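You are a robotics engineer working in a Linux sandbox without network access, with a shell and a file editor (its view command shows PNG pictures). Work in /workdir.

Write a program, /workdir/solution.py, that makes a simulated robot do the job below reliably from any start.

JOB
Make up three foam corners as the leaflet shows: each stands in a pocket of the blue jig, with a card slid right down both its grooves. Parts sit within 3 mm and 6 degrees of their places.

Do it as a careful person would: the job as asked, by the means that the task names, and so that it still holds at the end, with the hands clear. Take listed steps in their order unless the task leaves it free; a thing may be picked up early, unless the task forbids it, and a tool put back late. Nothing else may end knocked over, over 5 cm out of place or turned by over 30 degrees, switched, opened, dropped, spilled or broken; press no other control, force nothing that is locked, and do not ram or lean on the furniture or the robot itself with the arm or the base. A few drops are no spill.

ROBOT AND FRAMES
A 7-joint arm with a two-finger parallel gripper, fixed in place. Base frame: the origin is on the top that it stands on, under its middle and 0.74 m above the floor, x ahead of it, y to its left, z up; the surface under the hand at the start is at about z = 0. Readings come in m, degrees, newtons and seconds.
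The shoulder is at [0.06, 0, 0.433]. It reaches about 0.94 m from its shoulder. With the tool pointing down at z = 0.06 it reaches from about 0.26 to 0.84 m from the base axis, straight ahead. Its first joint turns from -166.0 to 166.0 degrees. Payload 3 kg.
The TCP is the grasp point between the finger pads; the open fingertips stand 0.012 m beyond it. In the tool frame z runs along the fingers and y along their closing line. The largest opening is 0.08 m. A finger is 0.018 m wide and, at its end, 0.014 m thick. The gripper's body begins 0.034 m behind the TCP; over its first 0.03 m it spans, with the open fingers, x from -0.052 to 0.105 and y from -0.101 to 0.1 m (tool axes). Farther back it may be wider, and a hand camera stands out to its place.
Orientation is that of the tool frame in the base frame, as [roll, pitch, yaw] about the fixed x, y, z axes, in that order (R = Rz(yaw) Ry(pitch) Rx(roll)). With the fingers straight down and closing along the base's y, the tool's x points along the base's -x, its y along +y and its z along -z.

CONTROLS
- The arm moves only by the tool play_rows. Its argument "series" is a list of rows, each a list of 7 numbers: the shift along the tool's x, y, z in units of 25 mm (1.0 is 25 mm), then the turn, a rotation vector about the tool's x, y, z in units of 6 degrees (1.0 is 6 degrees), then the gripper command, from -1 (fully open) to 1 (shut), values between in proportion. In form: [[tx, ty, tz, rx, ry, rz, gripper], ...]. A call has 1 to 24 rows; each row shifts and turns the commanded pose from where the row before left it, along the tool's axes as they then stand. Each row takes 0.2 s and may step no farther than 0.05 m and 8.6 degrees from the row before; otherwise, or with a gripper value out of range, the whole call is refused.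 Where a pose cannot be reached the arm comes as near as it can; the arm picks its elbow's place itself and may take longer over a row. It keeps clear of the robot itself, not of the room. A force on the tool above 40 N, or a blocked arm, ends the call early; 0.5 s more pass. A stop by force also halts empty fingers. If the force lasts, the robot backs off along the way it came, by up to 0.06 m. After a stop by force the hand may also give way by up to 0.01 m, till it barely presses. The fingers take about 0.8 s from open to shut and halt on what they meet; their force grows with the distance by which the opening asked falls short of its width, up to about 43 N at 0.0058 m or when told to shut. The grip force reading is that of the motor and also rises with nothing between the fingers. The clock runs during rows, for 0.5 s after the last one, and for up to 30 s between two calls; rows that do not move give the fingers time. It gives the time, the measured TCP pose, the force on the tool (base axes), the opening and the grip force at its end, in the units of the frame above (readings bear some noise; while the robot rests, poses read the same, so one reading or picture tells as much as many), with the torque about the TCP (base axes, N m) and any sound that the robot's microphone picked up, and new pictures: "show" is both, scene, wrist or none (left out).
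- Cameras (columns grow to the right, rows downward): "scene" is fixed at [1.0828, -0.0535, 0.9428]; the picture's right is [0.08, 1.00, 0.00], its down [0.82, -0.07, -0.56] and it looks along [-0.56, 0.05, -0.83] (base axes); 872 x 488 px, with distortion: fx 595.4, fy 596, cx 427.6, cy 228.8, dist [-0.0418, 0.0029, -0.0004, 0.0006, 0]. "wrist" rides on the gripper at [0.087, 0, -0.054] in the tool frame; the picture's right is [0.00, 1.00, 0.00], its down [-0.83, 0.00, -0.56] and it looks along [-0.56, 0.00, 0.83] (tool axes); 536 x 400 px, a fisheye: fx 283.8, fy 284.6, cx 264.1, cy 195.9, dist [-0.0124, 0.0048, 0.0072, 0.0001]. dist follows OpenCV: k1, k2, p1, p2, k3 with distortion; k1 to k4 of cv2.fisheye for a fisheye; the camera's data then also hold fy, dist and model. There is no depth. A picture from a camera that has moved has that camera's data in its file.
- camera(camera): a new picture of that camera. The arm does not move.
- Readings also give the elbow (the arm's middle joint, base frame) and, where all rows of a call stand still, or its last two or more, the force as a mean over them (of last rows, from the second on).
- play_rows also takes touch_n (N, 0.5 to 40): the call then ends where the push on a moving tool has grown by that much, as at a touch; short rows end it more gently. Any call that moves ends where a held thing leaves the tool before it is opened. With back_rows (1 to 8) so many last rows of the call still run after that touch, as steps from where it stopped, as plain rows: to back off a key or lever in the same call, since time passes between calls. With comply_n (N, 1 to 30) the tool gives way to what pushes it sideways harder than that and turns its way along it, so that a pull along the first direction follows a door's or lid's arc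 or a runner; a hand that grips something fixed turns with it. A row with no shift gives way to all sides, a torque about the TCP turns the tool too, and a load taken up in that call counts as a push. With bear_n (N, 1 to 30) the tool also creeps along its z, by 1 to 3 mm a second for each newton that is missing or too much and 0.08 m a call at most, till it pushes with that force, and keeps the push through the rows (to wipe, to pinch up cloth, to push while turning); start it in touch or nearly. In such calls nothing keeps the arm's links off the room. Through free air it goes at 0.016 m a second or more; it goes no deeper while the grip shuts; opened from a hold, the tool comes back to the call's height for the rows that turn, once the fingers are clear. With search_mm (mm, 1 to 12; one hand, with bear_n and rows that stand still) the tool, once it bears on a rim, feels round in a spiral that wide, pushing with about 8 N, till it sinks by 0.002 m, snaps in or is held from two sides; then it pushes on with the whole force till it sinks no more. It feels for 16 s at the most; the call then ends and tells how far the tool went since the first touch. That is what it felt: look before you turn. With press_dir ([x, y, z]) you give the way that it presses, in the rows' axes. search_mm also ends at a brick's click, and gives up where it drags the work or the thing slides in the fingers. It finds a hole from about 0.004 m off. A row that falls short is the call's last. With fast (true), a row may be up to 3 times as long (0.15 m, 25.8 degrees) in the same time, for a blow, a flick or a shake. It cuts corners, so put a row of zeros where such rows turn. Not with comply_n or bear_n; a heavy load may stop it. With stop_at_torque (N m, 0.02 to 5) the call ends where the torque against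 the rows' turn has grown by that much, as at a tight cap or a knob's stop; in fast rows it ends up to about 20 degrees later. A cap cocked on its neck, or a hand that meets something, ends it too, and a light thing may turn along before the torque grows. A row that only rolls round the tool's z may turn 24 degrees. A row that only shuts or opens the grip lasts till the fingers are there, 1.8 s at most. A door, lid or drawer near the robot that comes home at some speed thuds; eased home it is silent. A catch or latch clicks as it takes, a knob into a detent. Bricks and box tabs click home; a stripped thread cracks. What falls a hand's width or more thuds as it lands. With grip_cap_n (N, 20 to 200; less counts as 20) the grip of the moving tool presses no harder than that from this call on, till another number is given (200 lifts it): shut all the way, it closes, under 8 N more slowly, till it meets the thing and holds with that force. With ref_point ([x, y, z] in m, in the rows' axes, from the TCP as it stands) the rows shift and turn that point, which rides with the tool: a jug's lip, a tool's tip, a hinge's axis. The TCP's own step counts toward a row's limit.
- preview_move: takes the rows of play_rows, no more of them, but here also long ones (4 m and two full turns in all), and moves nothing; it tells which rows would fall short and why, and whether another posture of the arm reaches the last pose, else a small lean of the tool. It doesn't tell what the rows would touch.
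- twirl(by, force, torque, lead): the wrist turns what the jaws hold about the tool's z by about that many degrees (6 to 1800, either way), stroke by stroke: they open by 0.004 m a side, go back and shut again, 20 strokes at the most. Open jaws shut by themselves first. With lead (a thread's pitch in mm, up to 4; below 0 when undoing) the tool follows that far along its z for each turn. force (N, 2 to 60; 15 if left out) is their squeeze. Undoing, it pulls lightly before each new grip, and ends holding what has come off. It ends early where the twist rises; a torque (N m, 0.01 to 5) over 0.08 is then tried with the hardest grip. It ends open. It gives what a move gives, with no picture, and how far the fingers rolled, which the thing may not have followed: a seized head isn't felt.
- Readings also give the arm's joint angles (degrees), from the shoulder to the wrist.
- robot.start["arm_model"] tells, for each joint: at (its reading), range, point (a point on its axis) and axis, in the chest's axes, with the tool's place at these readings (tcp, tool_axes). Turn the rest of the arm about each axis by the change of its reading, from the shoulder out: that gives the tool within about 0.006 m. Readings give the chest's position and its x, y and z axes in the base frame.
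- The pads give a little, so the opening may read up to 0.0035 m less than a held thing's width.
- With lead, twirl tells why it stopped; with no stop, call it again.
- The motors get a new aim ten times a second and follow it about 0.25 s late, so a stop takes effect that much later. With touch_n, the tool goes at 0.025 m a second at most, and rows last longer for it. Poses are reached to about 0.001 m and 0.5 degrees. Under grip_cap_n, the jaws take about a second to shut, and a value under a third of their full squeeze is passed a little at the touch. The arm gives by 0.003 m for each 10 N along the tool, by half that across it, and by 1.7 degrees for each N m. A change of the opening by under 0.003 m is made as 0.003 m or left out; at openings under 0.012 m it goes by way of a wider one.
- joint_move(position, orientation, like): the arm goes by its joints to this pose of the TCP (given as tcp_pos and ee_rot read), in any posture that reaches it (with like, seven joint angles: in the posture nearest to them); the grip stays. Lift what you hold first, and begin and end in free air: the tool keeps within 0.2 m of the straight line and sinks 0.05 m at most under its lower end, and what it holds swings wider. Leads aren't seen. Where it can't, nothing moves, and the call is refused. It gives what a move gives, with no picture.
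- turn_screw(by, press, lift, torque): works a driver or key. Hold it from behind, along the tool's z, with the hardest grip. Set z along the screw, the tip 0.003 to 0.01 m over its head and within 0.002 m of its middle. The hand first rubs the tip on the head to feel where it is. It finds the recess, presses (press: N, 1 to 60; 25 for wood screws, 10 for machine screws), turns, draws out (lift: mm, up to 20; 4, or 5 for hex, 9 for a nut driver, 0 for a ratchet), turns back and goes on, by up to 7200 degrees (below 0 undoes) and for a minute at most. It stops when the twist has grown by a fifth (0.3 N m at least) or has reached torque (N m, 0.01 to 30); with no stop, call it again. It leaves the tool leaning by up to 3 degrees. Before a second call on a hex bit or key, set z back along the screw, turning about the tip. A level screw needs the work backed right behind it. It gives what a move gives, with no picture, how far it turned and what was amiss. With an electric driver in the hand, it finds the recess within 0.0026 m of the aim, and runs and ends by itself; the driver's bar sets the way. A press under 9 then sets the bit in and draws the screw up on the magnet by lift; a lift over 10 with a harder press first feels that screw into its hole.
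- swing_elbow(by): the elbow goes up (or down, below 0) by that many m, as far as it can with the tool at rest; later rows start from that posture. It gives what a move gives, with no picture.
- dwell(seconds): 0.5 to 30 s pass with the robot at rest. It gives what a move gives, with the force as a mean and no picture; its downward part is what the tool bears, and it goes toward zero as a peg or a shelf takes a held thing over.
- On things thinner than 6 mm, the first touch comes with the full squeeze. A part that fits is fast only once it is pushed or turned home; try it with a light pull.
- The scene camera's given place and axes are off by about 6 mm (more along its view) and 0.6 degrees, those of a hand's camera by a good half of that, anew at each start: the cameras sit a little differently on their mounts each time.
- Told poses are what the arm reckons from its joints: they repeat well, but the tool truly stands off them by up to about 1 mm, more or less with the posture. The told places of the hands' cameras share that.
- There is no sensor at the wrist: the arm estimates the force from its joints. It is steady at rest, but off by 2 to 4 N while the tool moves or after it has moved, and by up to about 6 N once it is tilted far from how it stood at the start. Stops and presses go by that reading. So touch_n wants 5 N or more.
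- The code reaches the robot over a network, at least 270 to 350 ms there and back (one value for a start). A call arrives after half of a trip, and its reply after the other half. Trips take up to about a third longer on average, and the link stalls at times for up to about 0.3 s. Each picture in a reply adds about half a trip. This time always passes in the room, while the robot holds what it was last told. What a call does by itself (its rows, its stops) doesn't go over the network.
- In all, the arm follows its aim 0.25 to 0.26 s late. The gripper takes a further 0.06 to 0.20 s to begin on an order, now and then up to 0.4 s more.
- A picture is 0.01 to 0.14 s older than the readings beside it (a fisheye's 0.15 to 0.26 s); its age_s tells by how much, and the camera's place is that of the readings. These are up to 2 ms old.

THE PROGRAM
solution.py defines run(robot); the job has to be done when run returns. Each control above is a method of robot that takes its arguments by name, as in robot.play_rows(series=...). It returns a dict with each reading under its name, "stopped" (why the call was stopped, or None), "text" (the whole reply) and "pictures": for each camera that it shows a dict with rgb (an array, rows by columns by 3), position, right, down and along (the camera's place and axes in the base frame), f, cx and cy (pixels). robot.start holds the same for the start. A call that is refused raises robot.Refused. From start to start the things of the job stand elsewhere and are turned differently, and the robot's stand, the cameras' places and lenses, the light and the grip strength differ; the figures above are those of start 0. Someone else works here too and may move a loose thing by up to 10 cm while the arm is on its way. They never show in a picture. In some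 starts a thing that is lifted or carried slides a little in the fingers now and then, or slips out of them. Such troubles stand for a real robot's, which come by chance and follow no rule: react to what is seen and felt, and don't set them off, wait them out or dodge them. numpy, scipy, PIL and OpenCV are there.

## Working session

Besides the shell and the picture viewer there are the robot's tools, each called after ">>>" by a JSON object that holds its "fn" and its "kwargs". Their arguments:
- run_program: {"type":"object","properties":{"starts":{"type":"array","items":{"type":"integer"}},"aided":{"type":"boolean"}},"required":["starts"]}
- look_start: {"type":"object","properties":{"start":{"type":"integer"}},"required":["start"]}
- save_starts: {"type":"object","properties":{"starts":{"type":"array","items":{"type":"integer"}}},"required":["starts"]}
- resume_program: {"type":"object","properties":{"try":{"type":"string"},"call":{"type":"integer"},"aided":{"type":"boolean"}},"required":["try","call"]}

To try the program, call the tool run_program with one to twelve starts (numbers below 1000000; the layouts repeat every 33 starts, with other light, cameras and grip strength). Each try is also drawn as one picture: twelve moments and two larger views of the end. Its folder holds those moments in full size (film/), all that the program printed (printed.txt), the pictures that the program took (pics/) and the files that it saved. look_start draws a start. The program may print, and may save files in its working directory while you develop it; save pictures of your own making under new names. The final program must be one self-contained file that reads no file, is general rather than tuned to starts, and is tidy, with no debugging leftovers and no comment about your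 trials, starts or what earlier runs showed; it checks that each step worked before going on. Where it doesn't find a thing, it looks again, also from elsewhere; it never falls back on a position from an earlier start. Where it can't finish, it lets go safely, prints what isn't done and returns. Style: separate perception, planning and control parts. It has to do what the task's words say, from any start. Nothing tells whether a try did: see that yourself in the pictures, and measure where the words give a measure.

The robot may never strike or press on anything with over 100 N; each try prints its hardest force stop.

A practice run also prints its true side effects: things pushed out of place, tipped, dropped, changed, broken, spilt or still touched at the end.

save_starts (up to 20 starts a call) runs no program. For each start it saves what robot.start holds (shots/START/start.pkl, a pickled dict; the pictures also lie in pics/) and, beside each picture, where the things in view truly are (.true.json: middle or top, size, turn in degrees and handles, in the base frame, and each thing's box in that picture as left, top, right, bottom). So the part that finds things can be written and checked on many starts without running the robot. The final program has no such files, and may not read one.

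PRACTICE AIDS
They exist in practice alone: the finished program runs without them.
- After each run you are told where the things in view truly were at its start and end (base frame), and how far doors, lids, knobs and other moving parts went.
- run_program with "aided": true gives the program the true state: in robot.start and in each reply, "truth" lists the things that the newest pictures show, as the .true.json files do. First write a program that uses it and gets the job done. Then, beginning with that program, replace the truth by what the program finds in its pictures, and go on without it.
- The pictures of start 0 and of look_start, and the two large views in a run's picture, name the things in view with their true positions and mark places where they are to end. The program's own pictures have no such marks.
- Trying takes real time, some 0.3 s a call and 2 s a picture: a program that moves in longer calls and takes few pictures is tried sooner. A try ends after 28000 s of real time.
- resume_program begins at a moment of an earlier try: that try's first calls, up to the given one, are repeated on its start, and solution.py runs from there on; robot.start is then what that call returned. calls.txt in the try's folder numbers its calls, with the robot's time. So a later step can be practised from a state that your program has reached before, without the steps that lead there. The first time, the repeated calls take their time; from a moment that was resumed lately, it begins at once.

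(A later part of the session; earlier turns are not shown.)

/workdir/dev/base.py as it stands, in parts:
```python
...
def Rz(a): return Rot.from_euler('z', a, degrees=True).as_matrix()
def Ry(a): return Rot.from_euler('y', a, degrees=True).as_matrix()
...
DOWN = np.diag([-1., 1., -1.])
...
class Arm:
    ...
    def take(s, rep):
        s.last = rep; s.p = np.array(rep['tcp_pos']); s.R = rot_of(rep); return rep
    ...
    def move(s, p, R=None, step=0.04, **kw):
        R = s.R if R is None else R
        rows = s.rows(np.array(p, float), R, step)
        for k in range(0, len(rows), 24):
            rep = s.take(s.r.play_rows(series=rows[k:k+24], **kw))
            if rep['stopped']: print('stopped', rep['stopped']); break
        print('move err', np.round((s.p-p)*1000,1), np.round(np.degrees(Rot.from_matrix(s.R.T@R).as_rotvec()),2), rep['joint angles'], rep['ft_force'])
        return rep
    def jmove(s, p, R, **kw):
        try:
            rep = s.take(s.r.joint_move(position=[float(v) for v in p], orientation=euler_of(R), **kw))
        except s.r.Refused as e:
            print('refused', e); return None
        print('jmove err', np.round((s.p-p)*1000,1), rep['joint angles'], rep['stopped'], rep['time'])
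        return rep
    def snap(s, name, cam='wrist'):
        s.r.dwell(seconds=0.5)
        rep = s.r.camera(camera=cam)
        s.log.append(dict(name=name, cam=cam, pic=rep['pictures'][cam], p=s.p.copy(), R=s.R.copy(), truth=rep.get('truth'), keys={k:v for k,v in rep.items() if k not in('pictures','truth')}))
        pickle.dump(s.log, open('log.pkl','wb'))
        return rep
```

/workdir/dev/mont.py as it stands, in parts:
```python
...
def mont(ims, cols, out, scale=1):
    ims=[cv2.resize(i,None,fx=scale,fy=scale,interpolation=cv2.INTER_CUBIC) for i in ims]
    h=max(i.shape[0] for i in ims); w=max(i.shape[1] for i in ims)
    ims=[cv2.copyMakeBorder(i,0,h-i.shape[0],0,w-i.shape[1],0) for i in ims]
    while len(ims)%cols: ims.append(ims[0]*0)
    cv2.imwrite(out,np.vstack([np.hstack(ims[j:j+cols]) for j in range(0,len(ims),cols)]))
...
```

View /workdir/tmp/a.png

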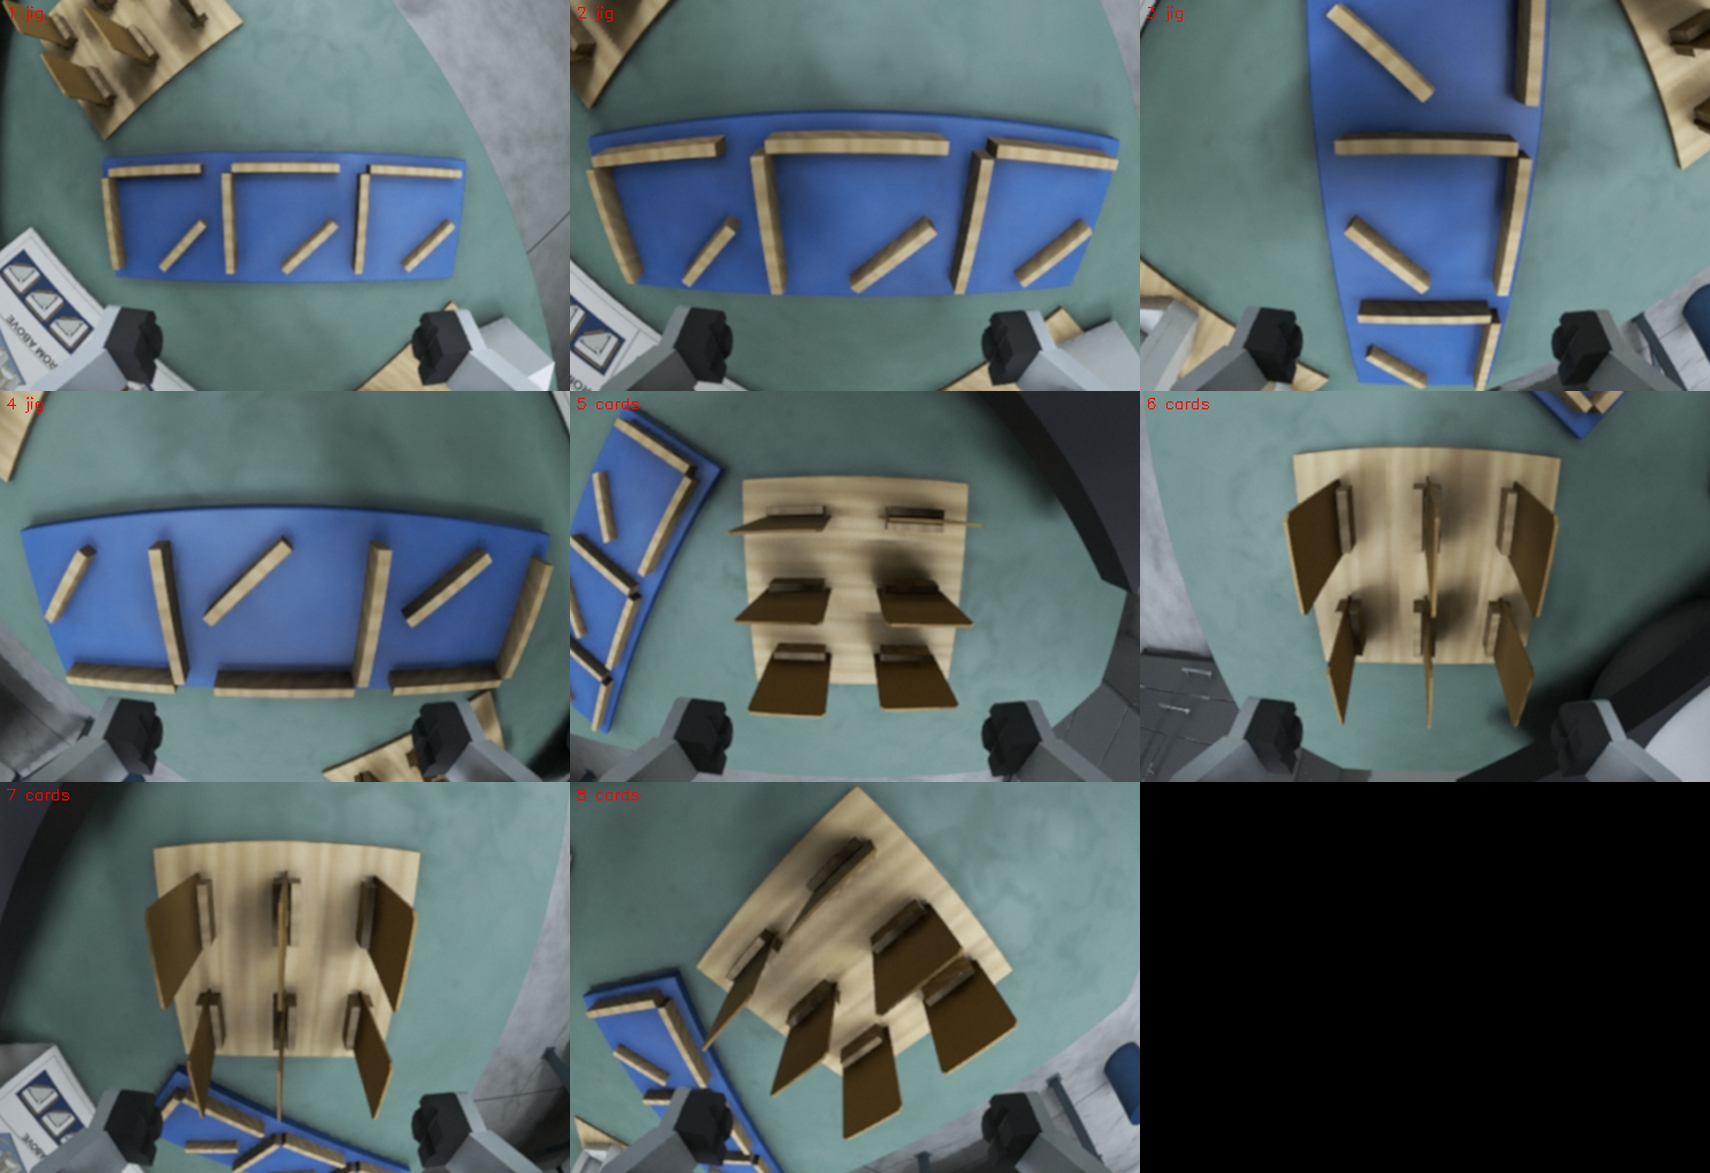

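```bash
cd /workdir; cat > dev/geo.py <<'EOF'
import numpy as np, cv2, pickle
from scipy.spatial.transform import Rotation as Rot
from scipy.ndimage import map_coordinates
from scipy.optimize import least_squares

def project(pic, P, cal=np.zeros(9), dp=None):
    R = np.array([pic['right'], pic['down'], pic['along']]).T
    u_,_,vt=np.linalg.svd(R); R=u_@vt
    c = pic['position'] + R @ cal[:3]
    if dp is not None: c = c + dp
    R = R @ Rot.from_rotvec(cal[3:6]).as_matrix()
    q = (P - c) @ R
    k = pic['dist']
    r = np.hypot(q[:,0], q[:,1]) + 1e-12
    th = np.arctan2(r, q[:,2]); t2 = th*th
    s = th*(1+t2*(k[0]+t2*(k[1]+t2*(k[2]+t2*k[3]))))/r*(1+cal[6])
    return np.c_[pic['f']*s*q[:,0]+pic['cx']+cal[7], pic['fy']*s*q[:,1]+pic['cy']+cal[8]], c

def box(x0,x1,y0,y1,z0,z1): return (np.array([[x0,y0],[x1,y0],[x1,y1],[x0,y1]],float), z0, z1)
def ccw(pr):
    p=pr[0]; a=np.sum(p[:,0]*np.roll(p[:,1],-1)-p[:,1]*np.roll(p[:,0],-1))
    return pr if a>0 else (p[::-1],pr[1],pr[2])
def planes(pr):
    p,z0,z1=pr; e=np.roll(p,-1,0)-p; n=np.c_[e[:,1],-e[:,0]]; n/=np.linalg.norm(n,axis=1)[:,None]
    N=np.r_[np.c_[n,np.zeros(len(n))],[[0,0,1],[0,0,-1]]]; d=np.r_[(n*p).sum(1),z1,-z0]
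    return N,d
def edges(prs):
    E=[]
    for p,z0,z1 in prs:
        for a,b in zip(p,np.roll(p,-1,0)):
            E+= [[[*a,z1],[*b,z1]],[[*a,z0],[*b,z0]],[[*a,z0],[*a,z1]]]
    return np.array(E)
def inside(prs,P):
    o=np.zeros(len(P),bool)
    for pr in prs:
        N,d=planes(pr); o|=(P@N.T<=d).all(1)
    return o
def samples(prs,step):
    E=edges(prs); I=[];T=[]
    for i,(a,b) in enumerate(E):
        L=np.linalg.norm(b-a); n=max(1,int(round(L/step)))
        I+= [i]*n; T+=list((np.arange(n)+.5)/n)
    I=np.array(I);T=np.array(T)
    P=E[I,0]+(E[I,1]-E[I,0])*T[:,None]; D=E[I,1]-E[I,0]; D/=np.linalg.norm(D,axis=1)[:,None]
    A=np.where(abs(D[:,2:])>.5,[[1.,0,0]],np.cross(D,[0,0,1.])); B=np.cross(D,A)
    cnt=sum(inside(prs,P+2e-4*(np.cos(a)*A+np.sin(a)*B)).astype(int) for a in (np.arange(8)+.5)*np.pi/4)
    k=(cnt!=4)&(cnt!=8)
    return I[k],T[k]
def hidden(prs,P,c):
    o=np.zeros(len(P),bool); V=c-P; L=np.linalg.norm(V,axis=1); V=V/L[:,None]
    for pr in prs:
        N,d=planes(pr); num=(d-5e-5)-P@N.T; den=V@N.T; den[abs(den)<1e-12]=1e-12
        t=num/den; lo=np.where(den<0,t,-np.inf).max(1); hi=np.where(den>0,t,np.inf).min(1)
        o|=(np.maximum(lo,0)<np.minimum(hi,L))
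    return o
def measure(img,uv,n,rng):
    s=np.arange(-rng-1,rng+1.01,.5); t=np.c_[-n[:,1],n[:,0]]
    prof=0
    for o in (-1,0,1):
        X=(uv[:,None,:]+s[None,:,None]*n[:,None,:]+o*t[:,None,:]).astype(np.float32)
        prof=prof+cv2.remap(img,X[...,0],X[...,1],cv2.INTER_CUBIC)/3
    g=np.linalg.norm(prof[:,2:]-prof[:,:-2],axis=2); s=s[1:-1]
    pk=(g[:,1:-1]>=g[:,:-2])&(g[:,1:-1]>g[:,2:])
    sc=np.where(pk,g[:,1:-1]*np.exp(-.5*(s[1:-1]/(rng*.6))**2),0)
    j=sc.argmax(1)+1; i=np.arange(len(uv))
    a,b,c=g[i,j-1],g[i,j],g[i,j+1]
    off=s[j]+.5*.5*(a-c)/np.minimum(a-2*b+c,-1e-6)
    return off, np.where(sc.max(1)>0,b,0)
def pose(v): return Rot.from_euler('xyz',[v[4],v[5],v[3]]).as_matrix(), v[:3]
EOF
cat > dev/fitgeo.py <<'EOF'
import sys; sys.path.insert(0,'dev')
from geo import *; from mont import mont
L=pickle.load(open('runs/004_start0/log.pkl','rb'))
def foam(q):
    W,H,T,F,Hl,g,t,s,l,c1,c2,d,g2=[q[k] for k in 'W H T F Hl g t s l c1 c2 d g2'.split()]
    half=[box(0,W,0,T,0,H),box(W-s,W,T,T+g,F,Hl),box(W-l,W,T+g,T+g+t,F,Hl)]
    prs=half+[(p[:,::-1],a,b) for p,a,b in half]+[box(T,T+c1,T,T+c1,F,Hl),box(T+g2,T+c2,T+g2,T+c2,F,Hl),(np.array([[0,0],[W,0],[W,d],[d,W],[0,W]]),0,F)]
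    return [ccw((np.c_[p[:,0]-W/2,W/2-p[:,1]]*1e-3,a*1e-3,b*1e-3)) for p,a,b in prs]
fq=dict(W=90,H=100,T=20,F=18,Hl=92,g=5,t=5,s=6,l=14,c1=10,c2=17,d=30,g2=5)
def jig(q):
    prs=[box(-q['L']/2,q['L']/2,-q['B']/2,q['B']/2,0,q['P'])]
    for k in(-1,0,1):
        x=k*q['pitch']
        prs.append(box(x+q['ax']-q['t'],x+q['ax'],q['ay0'],q['ay1'],q['P'],q['H']))
        prs.append(box(x+q['bx0'],x+q['bx1'],q['by'],q['by']+q['t'],q['P'],q['H']))
        u=np.array([1,1])/2**.5; n=np.array([1,-1])/2**.5; c=np.array([x,0])+n*q['dn']+u*q['du']
        prs.append((np.array([c-u*q['dl']/2,c+u*q['dl']/2,c+u*q['dl']/2+n*q['dt'],c-u*q['dl']/2+n*q['dt']]),q['P'],q['dH']))
    return [ccw((p*1e-3,a*1e-3,b*1e-3)) for p,a,b in prs]
jq=dict(L=345,B=120,P=10,H=30,pitch=112,t=8,ax=-46,ay0=-45,ay1=45,bx0=-45,bx1=45,by=46,dn=24,du=0,dl=60,dt=8,dH=24)
objs=[dict(f=foam,q=fq,v=np.array([0.627,-0.308,0.006,np.radians(-119),0,0]),views=range(9,18),step=.002),
      dict(f=jig,q=jq,v=np.array([0.474,-0.057,0,np.radians(8),0,0]),views=range(1,5),step=.003)]
imgs={i:cv2.GaussianBlur(L[i]['pic']['rgb'].astype(np.float32),(0,0),.6) for i in range(18)}
cal=np.zeros(9); dps=np.zeros((18,3))
def unpack(x):
    cal=x[:9]*np.r_[[1e-3]*6,1e-3,1,1]; dps=x[9:63].reshape(18,3)*1e-3; k=63; out=[]
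    for o in objs:
        v=o['v'].copy(); v[:4]=x[k:k+4]*1e-3; k+=4
        out.append((v,dict(zip(o['q'],x[k:k+len(o['q'])])))); k+=len(o['q'])
    return cal,dps,out
x=np.r_[np.zeros(63),*[np.r_[o['v'][:4]*1e3,list(o['q'].values())] for o in objs]]; x0=x.copy()
sig=np.r_[[3]*3,[6]*3,5,1,1,[.3]*54,*[np.r_[.5,.5,.3,10,[5]*len(o['q'])] for o in objs]]
for it,rng in enumerate((8,7,6,5,4,3,3,2,2,1.5,1.5)):
    cal,dps,out=unpack(x); M=[]; vis={}
    for oi,(o,(v,q)) in enumerate(zip(objs,out)):
        prs=o['f'](q); I,T=samples(prs,o['step']); E=edges(prs); R,t=pose(v)
        P=E[I,0]+(E[I,1]-E[I,0])*T[:,None]; D=E[I,1]-E[I,0]; D/=np.linalg.norm(D,axis=1)[:,None]
        for i in o['views']:
            pic=L[i]['pic']; uv,c=project(pic,P@R.T+t,cal,dps[i]); u2,_=project(pic,(P+D*1e-4)@R.T+t,cal,dps[i])
            tg=u2-uv; n=np.c_[-tg[:,1],tg[:,0]]/np.linalg.norm(tg,axis=1)[:,None]
            k=~hidden(prs,P,R.T@(c-t))&(uv[:,0]>10)&(uv[:,0]<526)&(uv[:,1]>10)&((uv[:,1]<262)|((abs(uv[:,0]-264)<95)&(uv[:,1]<330)))
            off,g=measure(imgs[i],uv[k],n[k],rng); ok=g>5
            M.append((oi,i,I[k][ok],T[k][ok],(uv[k]+off[:,None]*n[k])[ok],n[k][ok],np.minimum(g[ok]/20,1))); vis[i]=uv[k]
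    def res(x):
        cal,dps,out=unpack(x); Es=[edges(o['f'](q)) for o,(v,q) in zip(objs,out)]; r=[]
        for oi,i,I,T,m,n,w in M:
            E=Es[oi]; R,t=pose(out[oi][0]); P=E[I,0]+(E[I,1]-E[I,0])*T[:,None]
            r.append(((project(L[i]['pic'],P@R.T+t,cal,dps[i])[0]-m)*n).sum(1)*w)
        r=np.concatenate(r); s=rng/4
        return np.r_[np.sign(r)*np.sqrt(np.log1p((r/s)**2))*s,(x-x0)/sig]
    s=least_squares(res,x,max_nfev=6,diff_step=None); x=s.x
    print(it,len(s.fun),np.median(abs(s.fun)))
cal,dps,out=unpack(x); print(np.round(x[:9],2)); print(np.round(dps*1e3,2)[[1,2,3,4,*range(9,18)]].T)
for v,q in out: print(np.round(v[:3]*1e3,1),np.degrees(v[3]),{k:round(float(a),2) for k,a in q.items()})
pickle.dump((cal,dps,out),open('tmp/geo.pkl','wb'))
ims=[]
for i in (9,10,12,16,2,4):
    im=cv2.resize(L[i]['pic']['rgb'][:,:,::-1],None,fx=3,fy=3,interpolation=cv2.INTER_CUBIC)
    for u in vis[i]: cv2.circle(im,tuple(np.round((u+.5)*3-.5).astype(int)),1,(0,0,255),-1)
    ims.append(im[150:850,450:1200] if i>8 else im[300:850,450:1200])
mont(ims,2,'tmp/a.png')
EOF
time python3 dev/fitgeo.py
```

```text
0 9499 1.1351064501311168
1 10651 0.6112995456519299
2 12786 0.39608617809121605
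3 12892 0.28040788421215385
4 13293 0.2308828978053245
5 12977 0.2154104835886787
6 12591 0.20802030392800352
7 12344 0.19494528947663925
8 12389 0.18672940116307363
9 11974 0.16998637394517943
10 11753 0.16530760323528476
[ -2.18   4.33  10.92  -3.62  -3.17 -13.42   2.14  -0.35   0.2 ]
[[ 0.14 -0.07 -0.12  0.    0.08 -0.25  0.19 -0.28 -0.07  0.07 -0.05 -0.04
   0.12]
 [-0.12  0.37  0.31  0.64  0.07 -0.01 -0.09 -0.14  0.09 -0.21  0.11 -0.
   0.08]
 [ 0.28 -0.13  0.03 -0.23  0.09 -0.12  0.13  0.06  0.15  0.    0.17 -0.07
  -0.46]]
[ 627.6 -307.7    6. ] -118.9582675523452 {'W': 89.5, 'H': 99.13, 'T': 19.8, 'F': 17.38, 'Hl': 98.92, 'g': 9.47, 't': -0.07, 's': 5.89, 'l': 14.07, 'c1': 11.63, 'c2': 16.07, 'd': 29.43, 'g2': 2.88}
[ 4.741e+02 -6.030e+01  1.000e-01] 8.33926212842871 {'L': 346.15, 'B': 108.73, 'P': 12.43, 'H': 29.42, 'pitch': 112.61, 't': 0.0, 'ax': -49.65, 'ay0': -38.82, 'ay1': 46.87, 'bx0': -45.21, 'bx1': 45.13, 'by': 48.56, 'dn': 24.53, 'du': 4.13, 'dl': 60.96, 'dt': 7.04, 'dH': 25.42}
real	0m22.988s
user	0m33.184s
sys	0m0.431s
```

View /workdir/tmp/a.png

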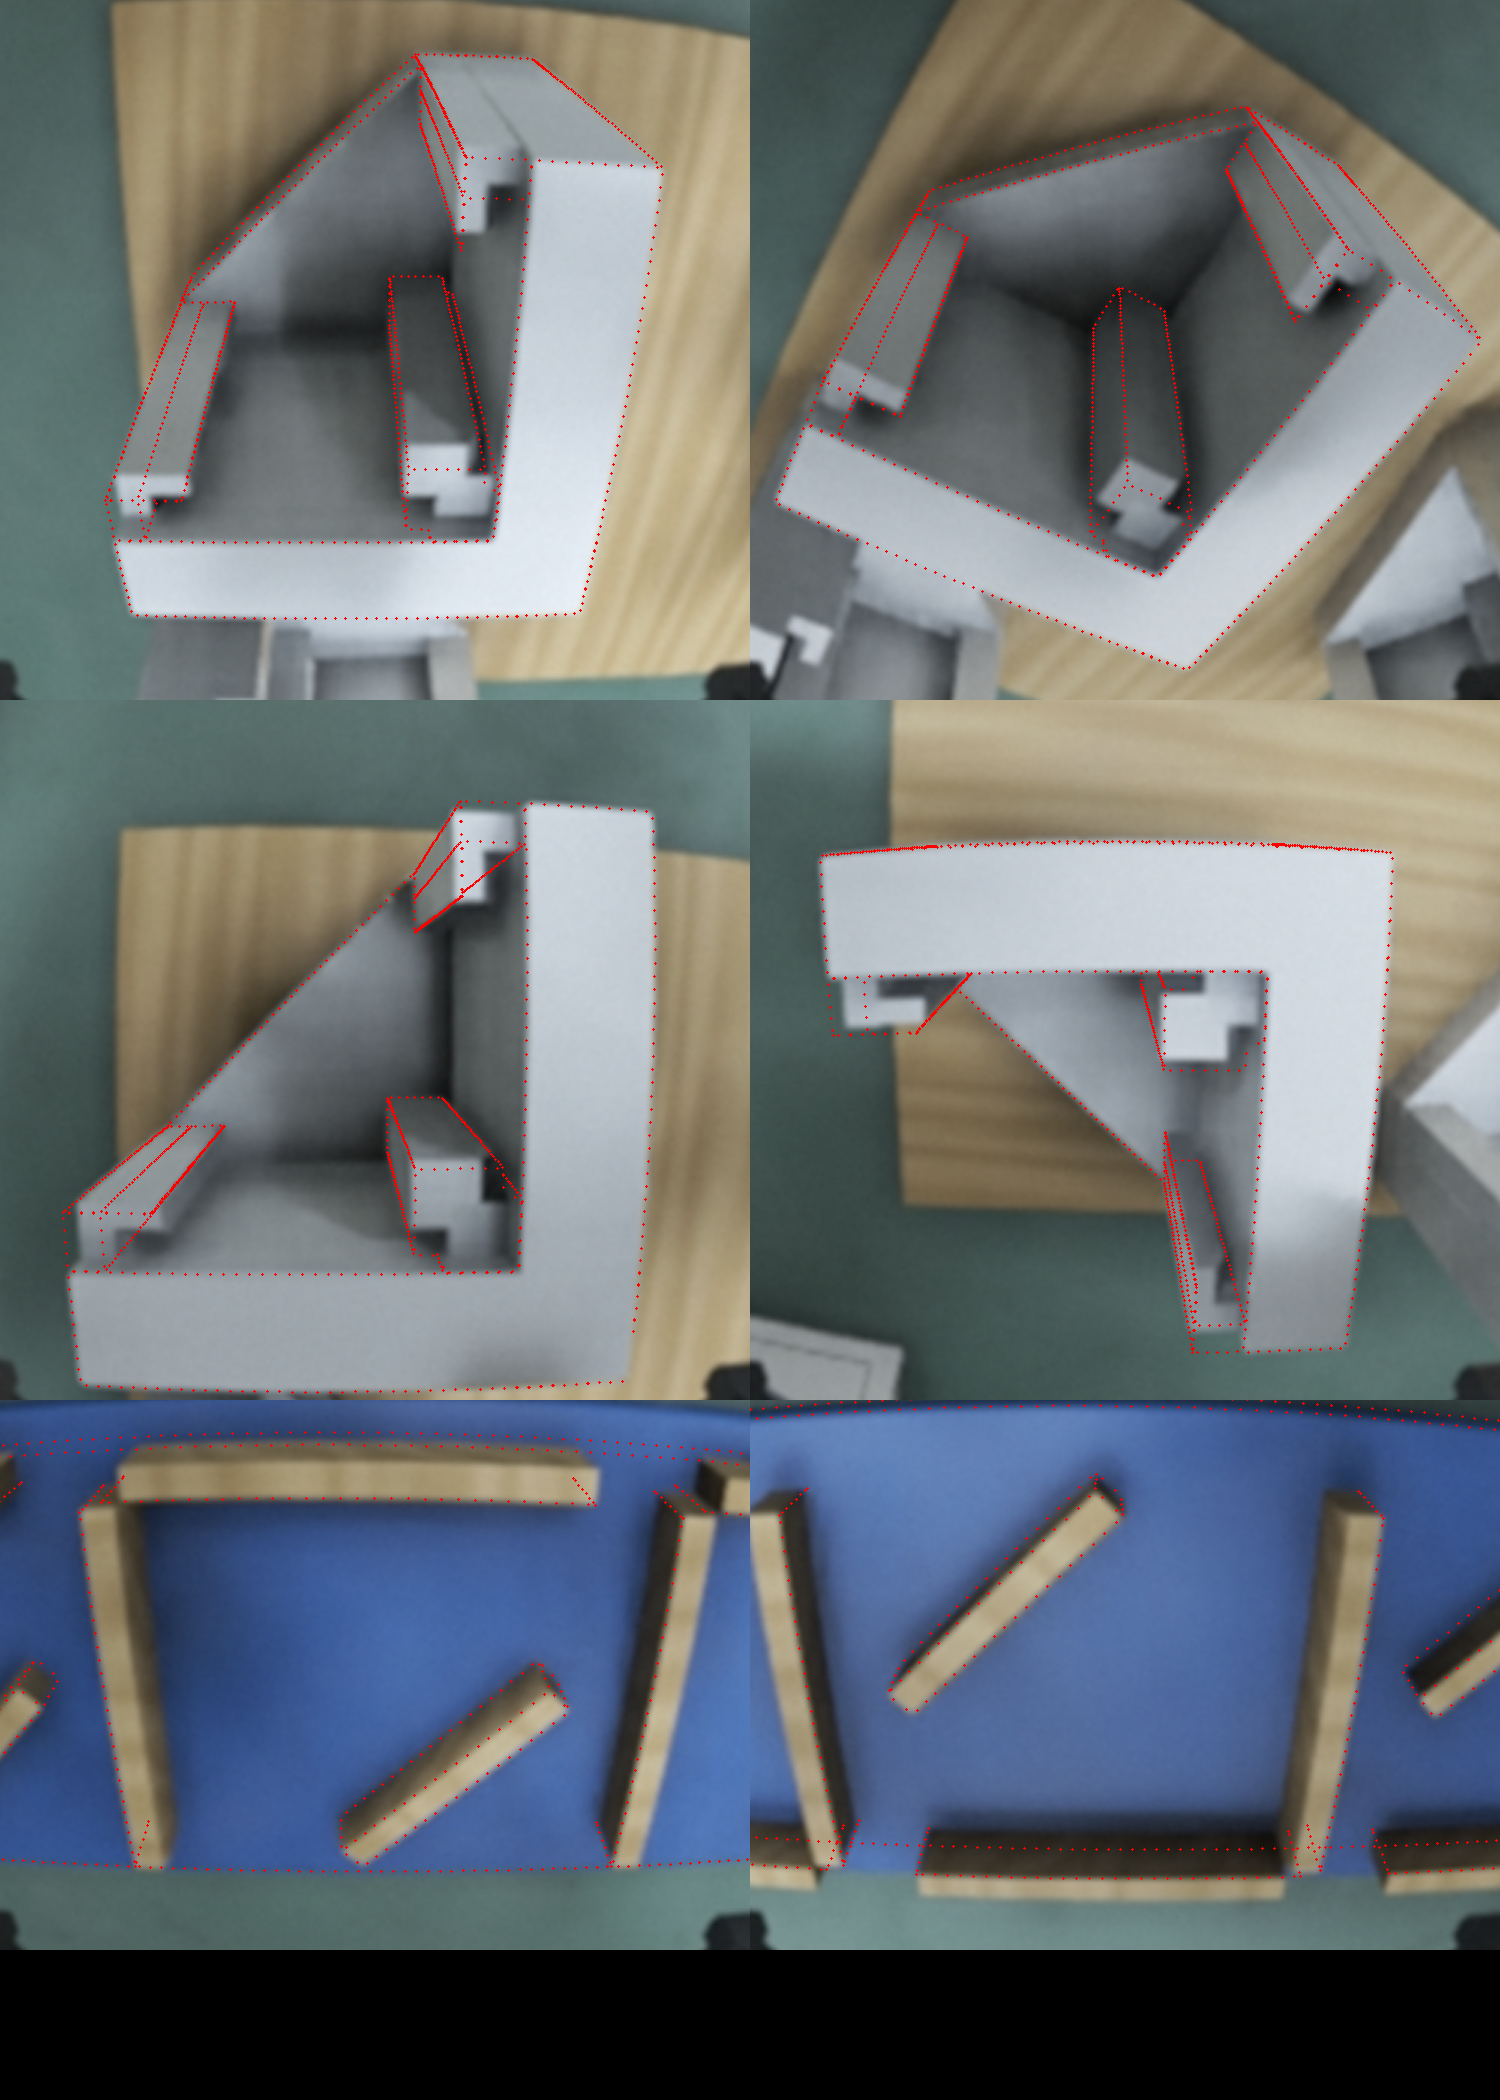

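```bash
cd /workdir; python3 - <<'EOF'
s=open('dev/fitgeo.py').read()
s=s.replace("x=np.r_[np.zeros(63),","x=np.r_[np.zeros(63),")
s=s.replace("for it,rng in enumerate((8,7,6,5,4,3,3,2,2,1.5,1.5)):","x[:6]=[-2.18,4.33,10.92,-3.62,-3.17,-13.42]\nsig1=sig.copy()\nfor it,rng in enumerate((4,4,3,3,3,2.5,2.5,2,2,1.5,1.5,1.5)):\n    sig=sig1.copy()\n    if it<2: sig[sig==5]=.1")
s=s.replace("Hl=92,g=5,t=5,s=6,l=14,c1=10,c2=17,d=30,g2=5","Hl=90,g=5,t=5,s=6,l=14,c1=10,c2=16,d=30,g2=5")
s=s.replace("pitch=112,t=8,ax=-46,ay0=-45,ay1=45,bx0=-45,bx1=45,by=46,dn=24,du=0,dl=60,dt=8,dH=24","pitch=112.5,t=8,ax=-46,ay0=-44,ay1=44,bx0=-45,bx1=45,by=46,dn=26,du=0,dl=60,dt=8,dH=25")
s=s.replace("ims.append(im[150:850,450:1200] if i>8 else im[300:850,450:1200])","ims.append(im[200:800,480:1180] if i>8 else im[270:870,450:1150])").replace("(9,10,12,16,2,4)","(9,12,2,4)")
open('dev/fitgeo.py','w').write(s)
EOF
python3 dev/fitgeo.py | tail -9
```

```text
[ -2.14   4.39  10.48  -3.32  -2.38 -13.12   1.47   0.07   0.12]
[[ 0.16 -0.01 -0.21 -0.08  0.12 -0.21  0.19 -0.29 -0.01  0.02  0.01 -0.03
   0.  ]
 [-0.53  0.12 -0.17  0.14  0.07  0.01 -0.07 -0.08  0.03 -0.18  0.09 -0.01
   0.06]
 [ 0.4  -0.09 -0.15 -0.31  0.07 -0.14  0.16  0.04  0.1   0.02  0.18 -0.05
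  -0.38]]
[ 627.6 -307.8    6. ] -118.9883337215739 {'W': 89.81, 'H': 99.32, 'T': 19.87, 'F': 17.3, 'Hl': 91.64, 'g': 4.88, 't': 4.58, 's': 6.1, 'l': 14.14, 'c1': 10.12, 'c2': 16.12, 'd': 29.5, 'g2': 2.89}
[ 4.744e+02 -5.580e+01  1.000e-01] 8.335770667081354 {'L': 344.77, 'B': 119.03, 'P': 12.53, 'H': 29.34, 'pitch': 113.0, 't': 6.95, 'ax': -43.76, 'ay0': -44.25, 'ay1': 42.44, 'bx0': -42.67, 'bx1': 44.28, 'by': 43.68, 'dn': 27.35, 'du': -0.1, 'dl': 61.18, 'dt': 7.12, 'dH': 25.35}
```

View /workdir/tmp/a.png

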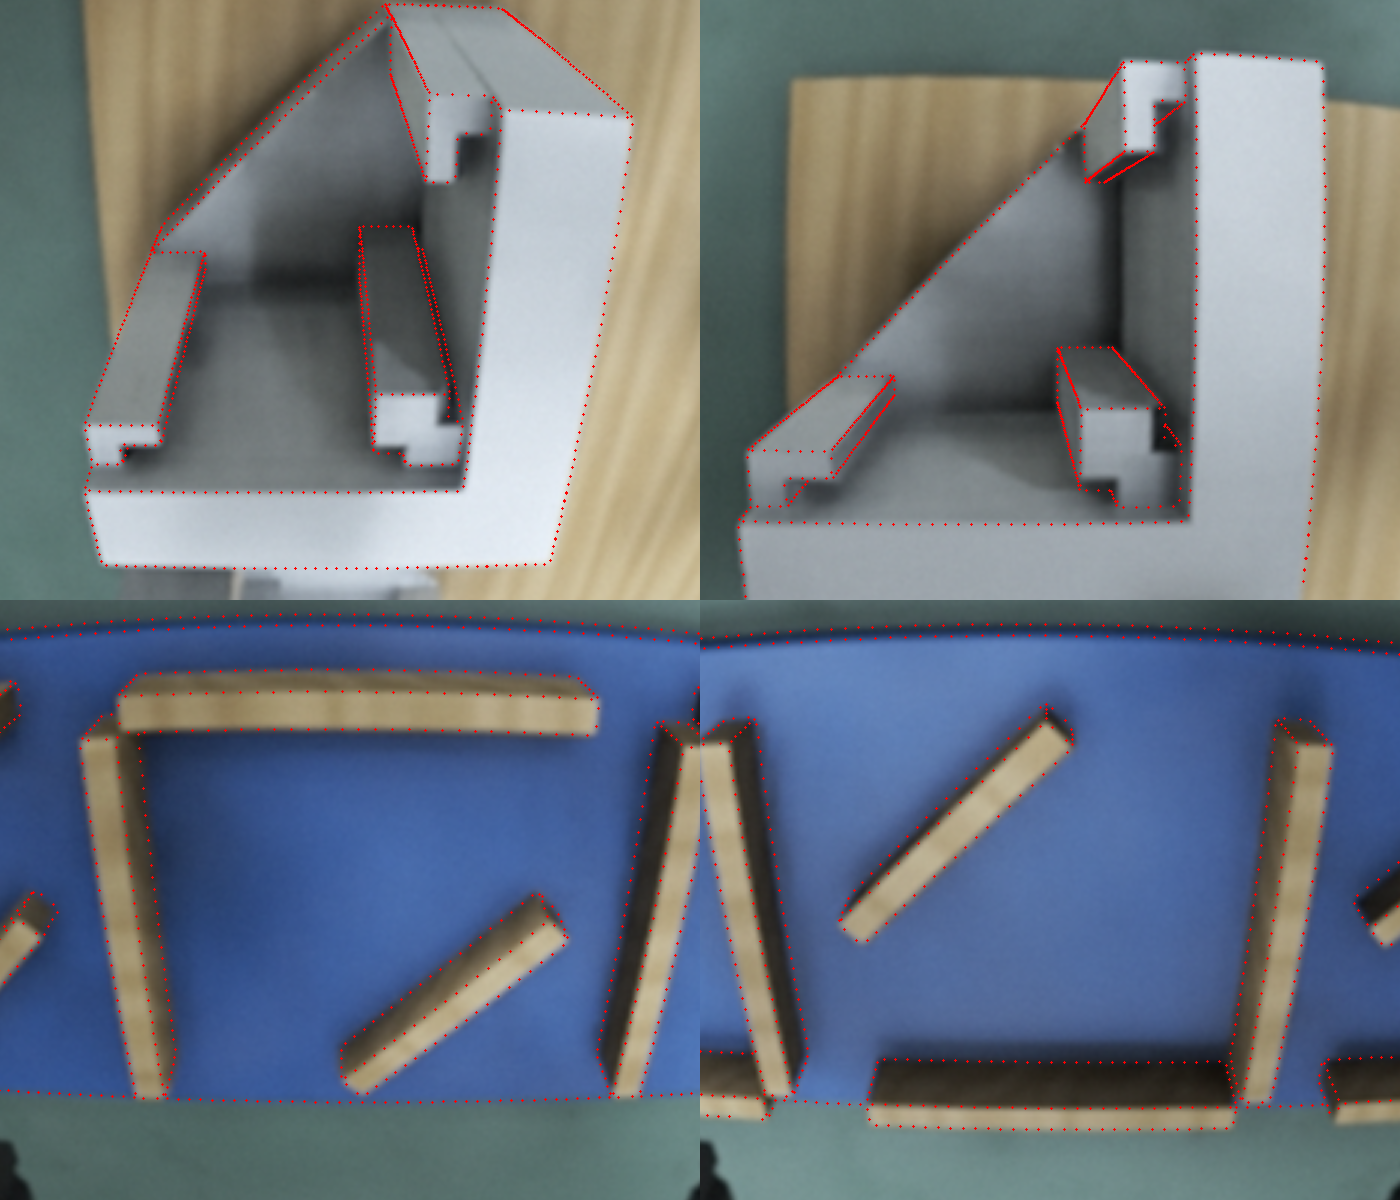

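```bash
cd /workdir; cat > dev/reach.py <<'EOF'
import json, os, pickle, numpy as np
from scipy.spatial.transform import Rotation as Rot
d=pickle.load(open('shots/0/start.pkl','rb')); m=d['arm_model']; P=np.array(m['point'])
print(np.linalg.norm(P[3]-P[0]),np.linalg.norm(P[4]-P[3]),np.linalg.norm(P[4]-np.array(m['tcp'])), P[4]-m['tcp'])
S=np.array([.06,0,.433])
def need(p,z):
    c=p-0.2071*z; v=S-c; h=v@z; r=np.linalg.norm(v-h*z)
    return np.hypot(h,r-0.088)
ids=sorted(int(x) for x in os.listdir('shots') if os.path.exists(f'shots/{x}/start.pkl'))
for i in ids:
    t=json.load(open(f'shots/{i}/pics/000_scene.true.json'))['things']
    for x in t:
        if x['name']!='grooved foam corner': continue
        R=Rot.from_euler('z',x['yaw'],degrees=True).as_matrix(); c=np.array(x['centre'])
        best={}
        for w,(a,e) in enumerate((([-.045,.035,0],[1,0,0]),([-.035,.045,0],[0,-1,0]))):
            e=R@e; n=np.cross([0,0,1],e)
            for u in (.047,.055,.065):
                p=c+R@a+u*e+[0,0,.042]
                for th in range(-45,46,5):
                    for ph in range(-30,31,5):
                        z=Rot.from_rotvec(np.radians(ph)*e).apply(Rot.from_rotvec(np.radians(th)*n).apply([0,0,-1]))
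                        k=abs(ph); D=need(p,z)
                        if D<0.712:
                            if k not in best or abs(th)<abs(best[k][0]): best[k]=(th,w,u,round(D,3))
                        if k==0: best['min']=min(best.get('min',9),D)
        ks=[k for k in best if k!='min']
        if not ks or min(ks)>0 or abs(best[0][0])>10:
            print(i,x['centre'],x['yaw'],x['tilt'],'min',round(best['min'],3),[(k,best[k]) for k in sorted(ks)[:2]])
EOF
python3 dev/reach.py
```

```text
0.3266005052047532 0.39273018727874737 0.22499184429663222 [-0.0874  0.0096  0.2071]
5 [0.778, 0.49, 0.054] 44.0 4 min 0.704 [(0, (-35, 0, 0.047, np.float64(0.71))), (5, (-35, 0, 0.047, np.float64(0.709)))]
6 [0.883, 0.277, 0.055] -150.0 6 min 0.696 [(0, (30, 0, 0.065, np.float64(0.708))), (5, (30, 0, 0.065, np.float64(0.71)))]
7 [0.79, 0.48, 0.055] 24.0 5 min 0.719 [(20, (0, 1, 0.047, np.float64(0.707))), (25, (0, 1, 0.047, np.float64(0.697)))]
8 [0.882, -0.252, 0.057] -95.0 7 min 0.673 [(0, (20, 1, 0.055, np.float64(0.711))), (5, (15, 1, 0.065, np.float64(0.711)))]
9 [0.8, 0.471, 0.054] -18.0 6 min 0.691 [(0, (25, 1, 0.065, np.float64(0.711))), (5, (20, 1, 0.065, np.float64(0.711)))]
11 [0.817, 0.404, 0.056] 75.0 0 min 0.69 [(0, (-25, 0, 0.047, np.float64(0.711))), (5, (-20, 0, 0.047, np.float64(0.709)))]
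12 [0.893, 0.227, 0.056] -156.0 0 min 0.689 [(0, (25, 0, 0.065, np.float64(0.708))), (5, (25, 0, 0.065, np.float64(0.711)))]
12 [0.816, 0.487, 0.053] 99.0 4 min 0.727 [(30, (-25, 0, 0.047, np.float64(0.712)))]
14 [0.87, 0.263, 0.056] 119.0 0 min 0.699 [(0, (-30, 1, 0.047, np.float64(0.711))), (5, (-30, 1, 0.047, np.float64(0.71)))]
15 [0.799, 0.402, 0.056] 86.0 0 min 0.67 [(0, (-15, 1, 0.047, np.float64(0.71))), (5, (-10, 0, 0.047, np.float64(0.707)))]
16 [0.882, 0.234, 0.056] -115.0 0 min 0.718 [(10, (40, 1, 0.065, np.float64(0.71))), (15, (30, 1, 0.065, np.float64(0.712)))]
16 [0.78, 0.492, 0.053] 110.0 5 min 0.705 [(0, (-35, 1, 0.047, np.float64(0.711))), (5, (-35, 1, 0.047, np.float64(0.71)))]
17 [0.88, 0.249, 0.056] -111.0 0 min 0.715 [(5, (45, 1, 0.065, np.float64(0.711))), (10, (35, 1, 0.065, np.float64(0.712)))]
17 [0.778, 0.466, 0.056] -48.0 5 min 0.671 [(0, (15, 1, 0.065, np.float64(0.711))), (5, (15, 1, 0.065, np.float64(0.709)))]
19 [0.795, 0.401, 0.056] 93.0 0 min 0.667 [(0, (-15, 0, 0.047, np.float64(0.711))), (5, (-5, 0, 0.047, np.float64(0.709)))]
20 [0.779, 0.422, 0.055] 50.0 5 min 0.666 [(0, (-15, 0, 0.047, np.float64(0.706))), (5, (0, 1, 0.047, np.float64(0.71)))]
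22 [0.846, 0.331, 0.056] -170.0 0 min 0.667 [(0, (15, 0, 0.065, np.float64(0.706))), (5, (15, 0, 0.065, np.float64(0.704)))]
22 [0.77, 0.45, 0.056] 99.0 0 min 0.671 [(0, (-15, 1, 0.047, np.float64(0.711))), (5, (-10, 0, 0.047, np.float64(0.707)))]
23 [0.91, 0.247, 0.056] 82.0 0 min 0.713 [(5, (-45, 1, 0.047, np.float64(0.711))), (10, (-40, 1, 0.047, np.float64(0.712)))]
23 [0.791, 0.458, 0.056] -142.0 0 min 0.686 [(0, (25, 0, 0.065, np.float64(0.705))), (5, (25, 0, 0.065, np.float64(0.707)))]
24 [0.9, 0.252, 0.054] 137.0 5 min 0.717 [(5, (35, 0, 0.065, np.float64(0.711))), (10, (20, 0, 0.065, np.float64(0.71)))]
26 [0.906, 0.255, 0.053] 20.0 5 min 0.722 [(25, (0, 1, 0.047, np.float64(0.707))), (30, (0, 1, 0.047, np.float64(0.699)))]
26 [0.789, 0.475, 0.055] 55.0 5 min 0.699 [(0, (-35, 0, 0.047, np.float64(0.706))), (5, (-30, 0, 0.047, np.float64(0.709)))]
27 [0.879, 0.229, 0.055] -100.0 6 min 0.692 [(0, (30, 1, 0.065, np.float64(0.706))), (5, (25, 1, 0.065, np.float64(0.708)))]
28 [0.77, 0.458, 0.057] -62.0 6 min 0.669 [(0, (15, 1, 0.065, np.float64(0.708))), (5, (15, 1, 0.065, np.float64(0.707)))]
36 [0.754, 0.47, 0.055] -61.0 5 min 0.663 [(0, (15, 1, 0.055, np.float64(0.712))), (5, (15, 1, 0.055, np.float64(0.71)))]
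```

```bash
cd /workdir; cat > dev/exp2.py <<'EOF'
def run(robot):
    a = Arm(robot)
    def grip(w, **kw):
        a.grip = 1 - 2*w/0.08
        rep = a.take(robot.play_rows(series=[[0,0,0,0,0,0,a.grip]]*2, **kw)); print('grip', w, rep['gripper_width'], rep['grasp_force'], rep['ft_force'], rep['time']); return rep
    def like(p, yaw):
        az = np.degrees(np.arctan2(p[1], p[0]-.06)); q7 = (az-yaw+209) % 360 - 209
        return [az, 20, 0, 120, 0, 40, q7]
    def go(p, yaw):
        a.jmove(np.array(p), Rz(yaw)@DOWN, like=like(p, yaw))
    sc = robot.start['pictures']['scene']
    for roll in (0, 90, 180):
        R = Ry(-50) @ Rz(roll) @ DOWN
        if a.jmove(np.array([0.80,-0.02,0.47]), R): a.snap('hand', 'scene')
    F = np.array([0.6276,-0.3078,0.006]); fy = -119
    g = np.array([0.010,0.035,0.092])
    p = F + Rz(fy)@g
    grip(0.05)
    go(p+[0,0,0.07], fy+180); a.snap('pre')
    a.move(p+[0,0,0.03]); a.move(p+[0,0,0.03]); a.move(p+[0,0,0.03])
    rep = a.move(p, step=0.01, touch_n=6); print(rep['text']); a.snap('at')
    grip(0, grip_cap_n=25); a.snap('held')
    a.move(p+[0,0,0.03], step=0.01); a.snap('lift')
    a.move(p+[0,0,0.13]); print(robot.dwell(seconds=1)['ft_force'])
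    J = np.array([0.4744,-0.0558,0]); jy = 8.34
    F2 = J + Rz(jy)@np.array([-0.113+0.0032,-0.0032,0.012])
    p = F2 + Rz(jy)@g
    a.move(p+[0,0,0.13], Rz(jy+180)@DOWN)
    a.move(p+[0,0,0.03]); a.move(p+[0,0,0.025]); a.snap('hover')
    rep = a.move(p-[0,0,0.003], step=0.005, touch_n=6); print(rep['text']); a.snap('down')
    grip(0.04); a.move(p+[0,0,0.06]); a.snap('placed')
    for cx, cy, w in ((0.361,0.125,0),(0.32,0.084,1)):
        c = np.array([cx,cy,0.084])
        a.move(a.p+[0,0,0.06])
        grip(0.025); go(c+[0,0,0.13], -45); a.move(c+[0,0,0.04]); a.snap('cpre')
        a.move(c, step=0.01, touch_n=6); a.snap('cat')
        grip(0); a.snap('cheld'); a.move(c+[0,0,0.04], step=0.01); a.move(c+[0,0,0.13]); a.snap('clift'); a.snap('clift','scene')
        gv = np.array([0.012,0.0226,0.018+0.078]) if w==0 else np.array([-0.0226,-0.012,0.018+0.078])
        p = F2 + Rz(jy)@gv; R = Rz(jy+180 if w==0 else jy+90)@DOWN
        a.move(p+[0,0,0.105], R); a.move(p+[0,0,0.085]); a.move(p+[0,0,0.085]); a.snap('chover')
        a.move(p+[0,0,0.066], step=0.004, touch_n=5); a.snap('cin')
        rep = a.move(p+[0,0,0.018], step=0.005, touch_n=5); a.snap('cdown')
        grip(0.012); a.snap('crel'); a.move(p+[0,0,0.08]); rep = a.snap('cdone'); print([t for t in rep['truth'] if 'card' in t['name'] or 'foam' in t['name']][:0])
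EOF
cat dev/base.py dev/exp2.py > solution.py
```

```text
(no output)
```

>>> {"fn": "run_program", "kwargs": {"starts": [0], "aided": true}}

```text
start 0: the program ran to its end; ended at 147 s after 109 calls; force stops 0; side effects: none; picture: runs/005_start0/film.png
truly, at the start (base frame, m): corner jig middle [0.474, -0.057, 0.015], turned 8.0 degrees; grooved foam corner middle [0.734, -0.375, 0.056], turned 153.0 degrees; kraft facing card middle [0.361, 0.125, 0.047], turned 135.0 degrees; kraft facing card middle [0.32, 0.084, 0.047], turned 135.0 degrees; grooved foam corner middle [0.627, -0.308, 0.056], turned -119.0 degrees; kraft facing card middle [0.283, 0.047, 0.047], turned 135.0 degrees; kraft facing card middle [0.299, 0.182, 0.047], turned 135.0 degrees; grooved foam corner middle [0.741, -0.196, 0.056], turned -64.0 degrees; kraft facing card middle [0.261, 0.143, 0.047], turned 135.0 degrees; kraft facing card middle [0.222, 0.104, 0.047], turned 135.0 degrees; corner leaflet middle [0.289, -0.316, 0.133], turned 141.0 degrees; corner board middle [0.712, -0.289, 0.003], turned 149.0 degrees; card stand middle [0.291, 0.115, 0.012], turned 135.0 degrees
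truly, at the end (base frame, m): corner jig middle [0.474, -0.057, 0.015], turned 8.0 degrees; grooved foam corner middle [0.734, -0.375, 0.056], turned 153.0 degrees; kraft facing card middle [0.326, 0.009, 0.009], turned -76.0 degrees; kraft facing card middle [0.396, -0.092, 0.032], turned -67.0 degrees; grooved foam corner middle [0.366, -0.075, 0.064], turned 8.0 degrees; kraft facing card middle [0.278, 0.044, 0.047], turned 135.0 degrees; kraft facing card middle [0.3, 0.182, 0.047], turned 135.0 degrees; grooved foam corner middle [0.741, -0.196, 0.056], turned -64.0 degrees; kraft facing card middle [0.261, 0.144, 0.047], turned 135.0 degrees; kraft facing card middle [0.222, 0.105, 0.047], turned 134.0 degrees; corner leaflet middle [0.289, -0.316, 0.133], turned 141.0 degrees; card stand middle [0.291, 0.114, 0.012], turned 135.0 degrees
.3  -0.14] [-76.8, -35.9, 84.7, 165.1, 65.5, 39.9, 119.0] [0.6, 2.3, 2.5]
move err [ 0.4 -0.3  1.4] [ 0.1 -0.1  0.2] [-83.5, -36.4, 92.8, 163.8, 71.2, 38.6, 114.8] [0.7, -0.3, 6.3]
move err [0.6 0.4 0.6] [ 0.  -0.2  0.1] [-83.7, -36.2, 93.1, 163.8, 71.6, 38.3, 114.5] [-1.0, 1.2, 8.6]
stopped stopped in row 2: the force on the tool changed by as much as was asked; the commanded pose now lies on the row's line, as far along as the tool got
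move err [ 0.6  0.3 19.8] [-0.1 -0.4  0.1] [-83.6, -35.8, 92.9, 164.0, 72.0, 37.8, 114.0] [-1.4, 1.8, 6.0]
stopped stopped in row 2: the force on the tool changed by as much as was asked; the commanded pose now lies on the row's line, as far along as the tool got
move err [-0.3 -0.4 67.6] [-0.1  0.3 -0. ] [-83.7, -35.6, 92.8, 164.0, 71.6, 38.0, 114.1] [-1.5, 0.9, 3.5]
grip 0.012 0.0117 0.1 [-0.6, 1.4, 2.4] 94.5
move err [-0.4  0.6  0.1] [ 0.  -0.  -0.1] [-85.5, -35.2, 95.2, 163.6, 72.8, 37.1, 114.0] [0.0, 1.3, 3.6]
[]
move err [0.  0.  0.5] [-0.  -0.1  0.1] [-71.3, -48.8, 76.8, 165.1, 65.7, 53.6, 118.5] [0.3, 1.4, 0.2]
grip 0.025 0.0246 0.1 [0.3, 1.3, 0.1] 101.5
jmove err [-0.1 -0.3 -0.2] [-32.6, -32.3, 71.0, 173.8, 62.3, 34.8, 22.4] None 104.8
move err [ 0.3 -0.4  0. ] [-0.   0.1 -0.1] [-94.5, -23.0, 135.3, 163.7, 91.9, 15.9, -3.8] [-0.8, 0.2, 3.9]
move err [-0.2  0.6  0.2] [-0.1 -0.1  0. ] [-96.6, -35.4, 140.0, 158.1, 106.1, 22.8, -13.6] [-0.6, 2.4, 3.0]
grip 0 0.0008 43.0 [-0.9, 2.2, 3.0] 114.6
move err [-0.1  0.3 -0.1] [ 0.1 -0.   0. ] [-93.7, -23.4, 134.8, 163.6, 91.8, 16.4, -3.5] [-0.6, 1.4, 3.4]
move err [ 0.2 -0.3  0.1] [ 0.  -0.  -0.1] [-32.7, -32.5, 71.1, 173.7, 62.6, 35.0, 22.4] [0.2, 0.6, 1.9]
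move err [-0.3 -0.3 -1.1] [ 0.1  -0.1  -0.24] [-61.1, -17.1, 55.7, 172.0, 39.0, 22.6, -141.5] [-0.6, 0.0, 2.4]
move err [-0.2  0.1  0.8] [ 0.   0.  -0.1] [-66.1, -10.4, 59.3, 172.1, 34.0, 15.9, -138.3] [1.6, 1.2, 1.8]
move err [ 0.4 -0.2 -0.5] [0. 0. 0.] [-66.7, -9.9, 59.6, 172.1, 33.4, 15.4, -137.8] [1.4, 1.4, 1.6]
move err [-0.1  0.  -0.2] [0. 0. 0.] [-80.8, -2.0, 67.3, 172.9, 12.3, 8.2, -123.7] [0.3, 2.5, 2.7]
stopped stopped in row 10: the force on the tool changed by as much as was asked; the commanded pose now lies on the row's line, as far along as the tool got
move err [-0.   0.  10.9] [-0.1 -0.   0.1] [-53.3, 13.2, 19.8, 165.2, -63.3, 5.1, -68.9] [-0.2, 1.4, 3.1]
grip 0.012 0.0117 0.0 [-0.8, 2.2, 2.2] 141.4
move err [-0.5 -0.1 -0.7] [0.2 0.2 0.2] [-73.5, -8.8, 66.7, 171.8, 34.7, 14.4, -139.2] [-0.5, 0.0, 1.7]
[]
```

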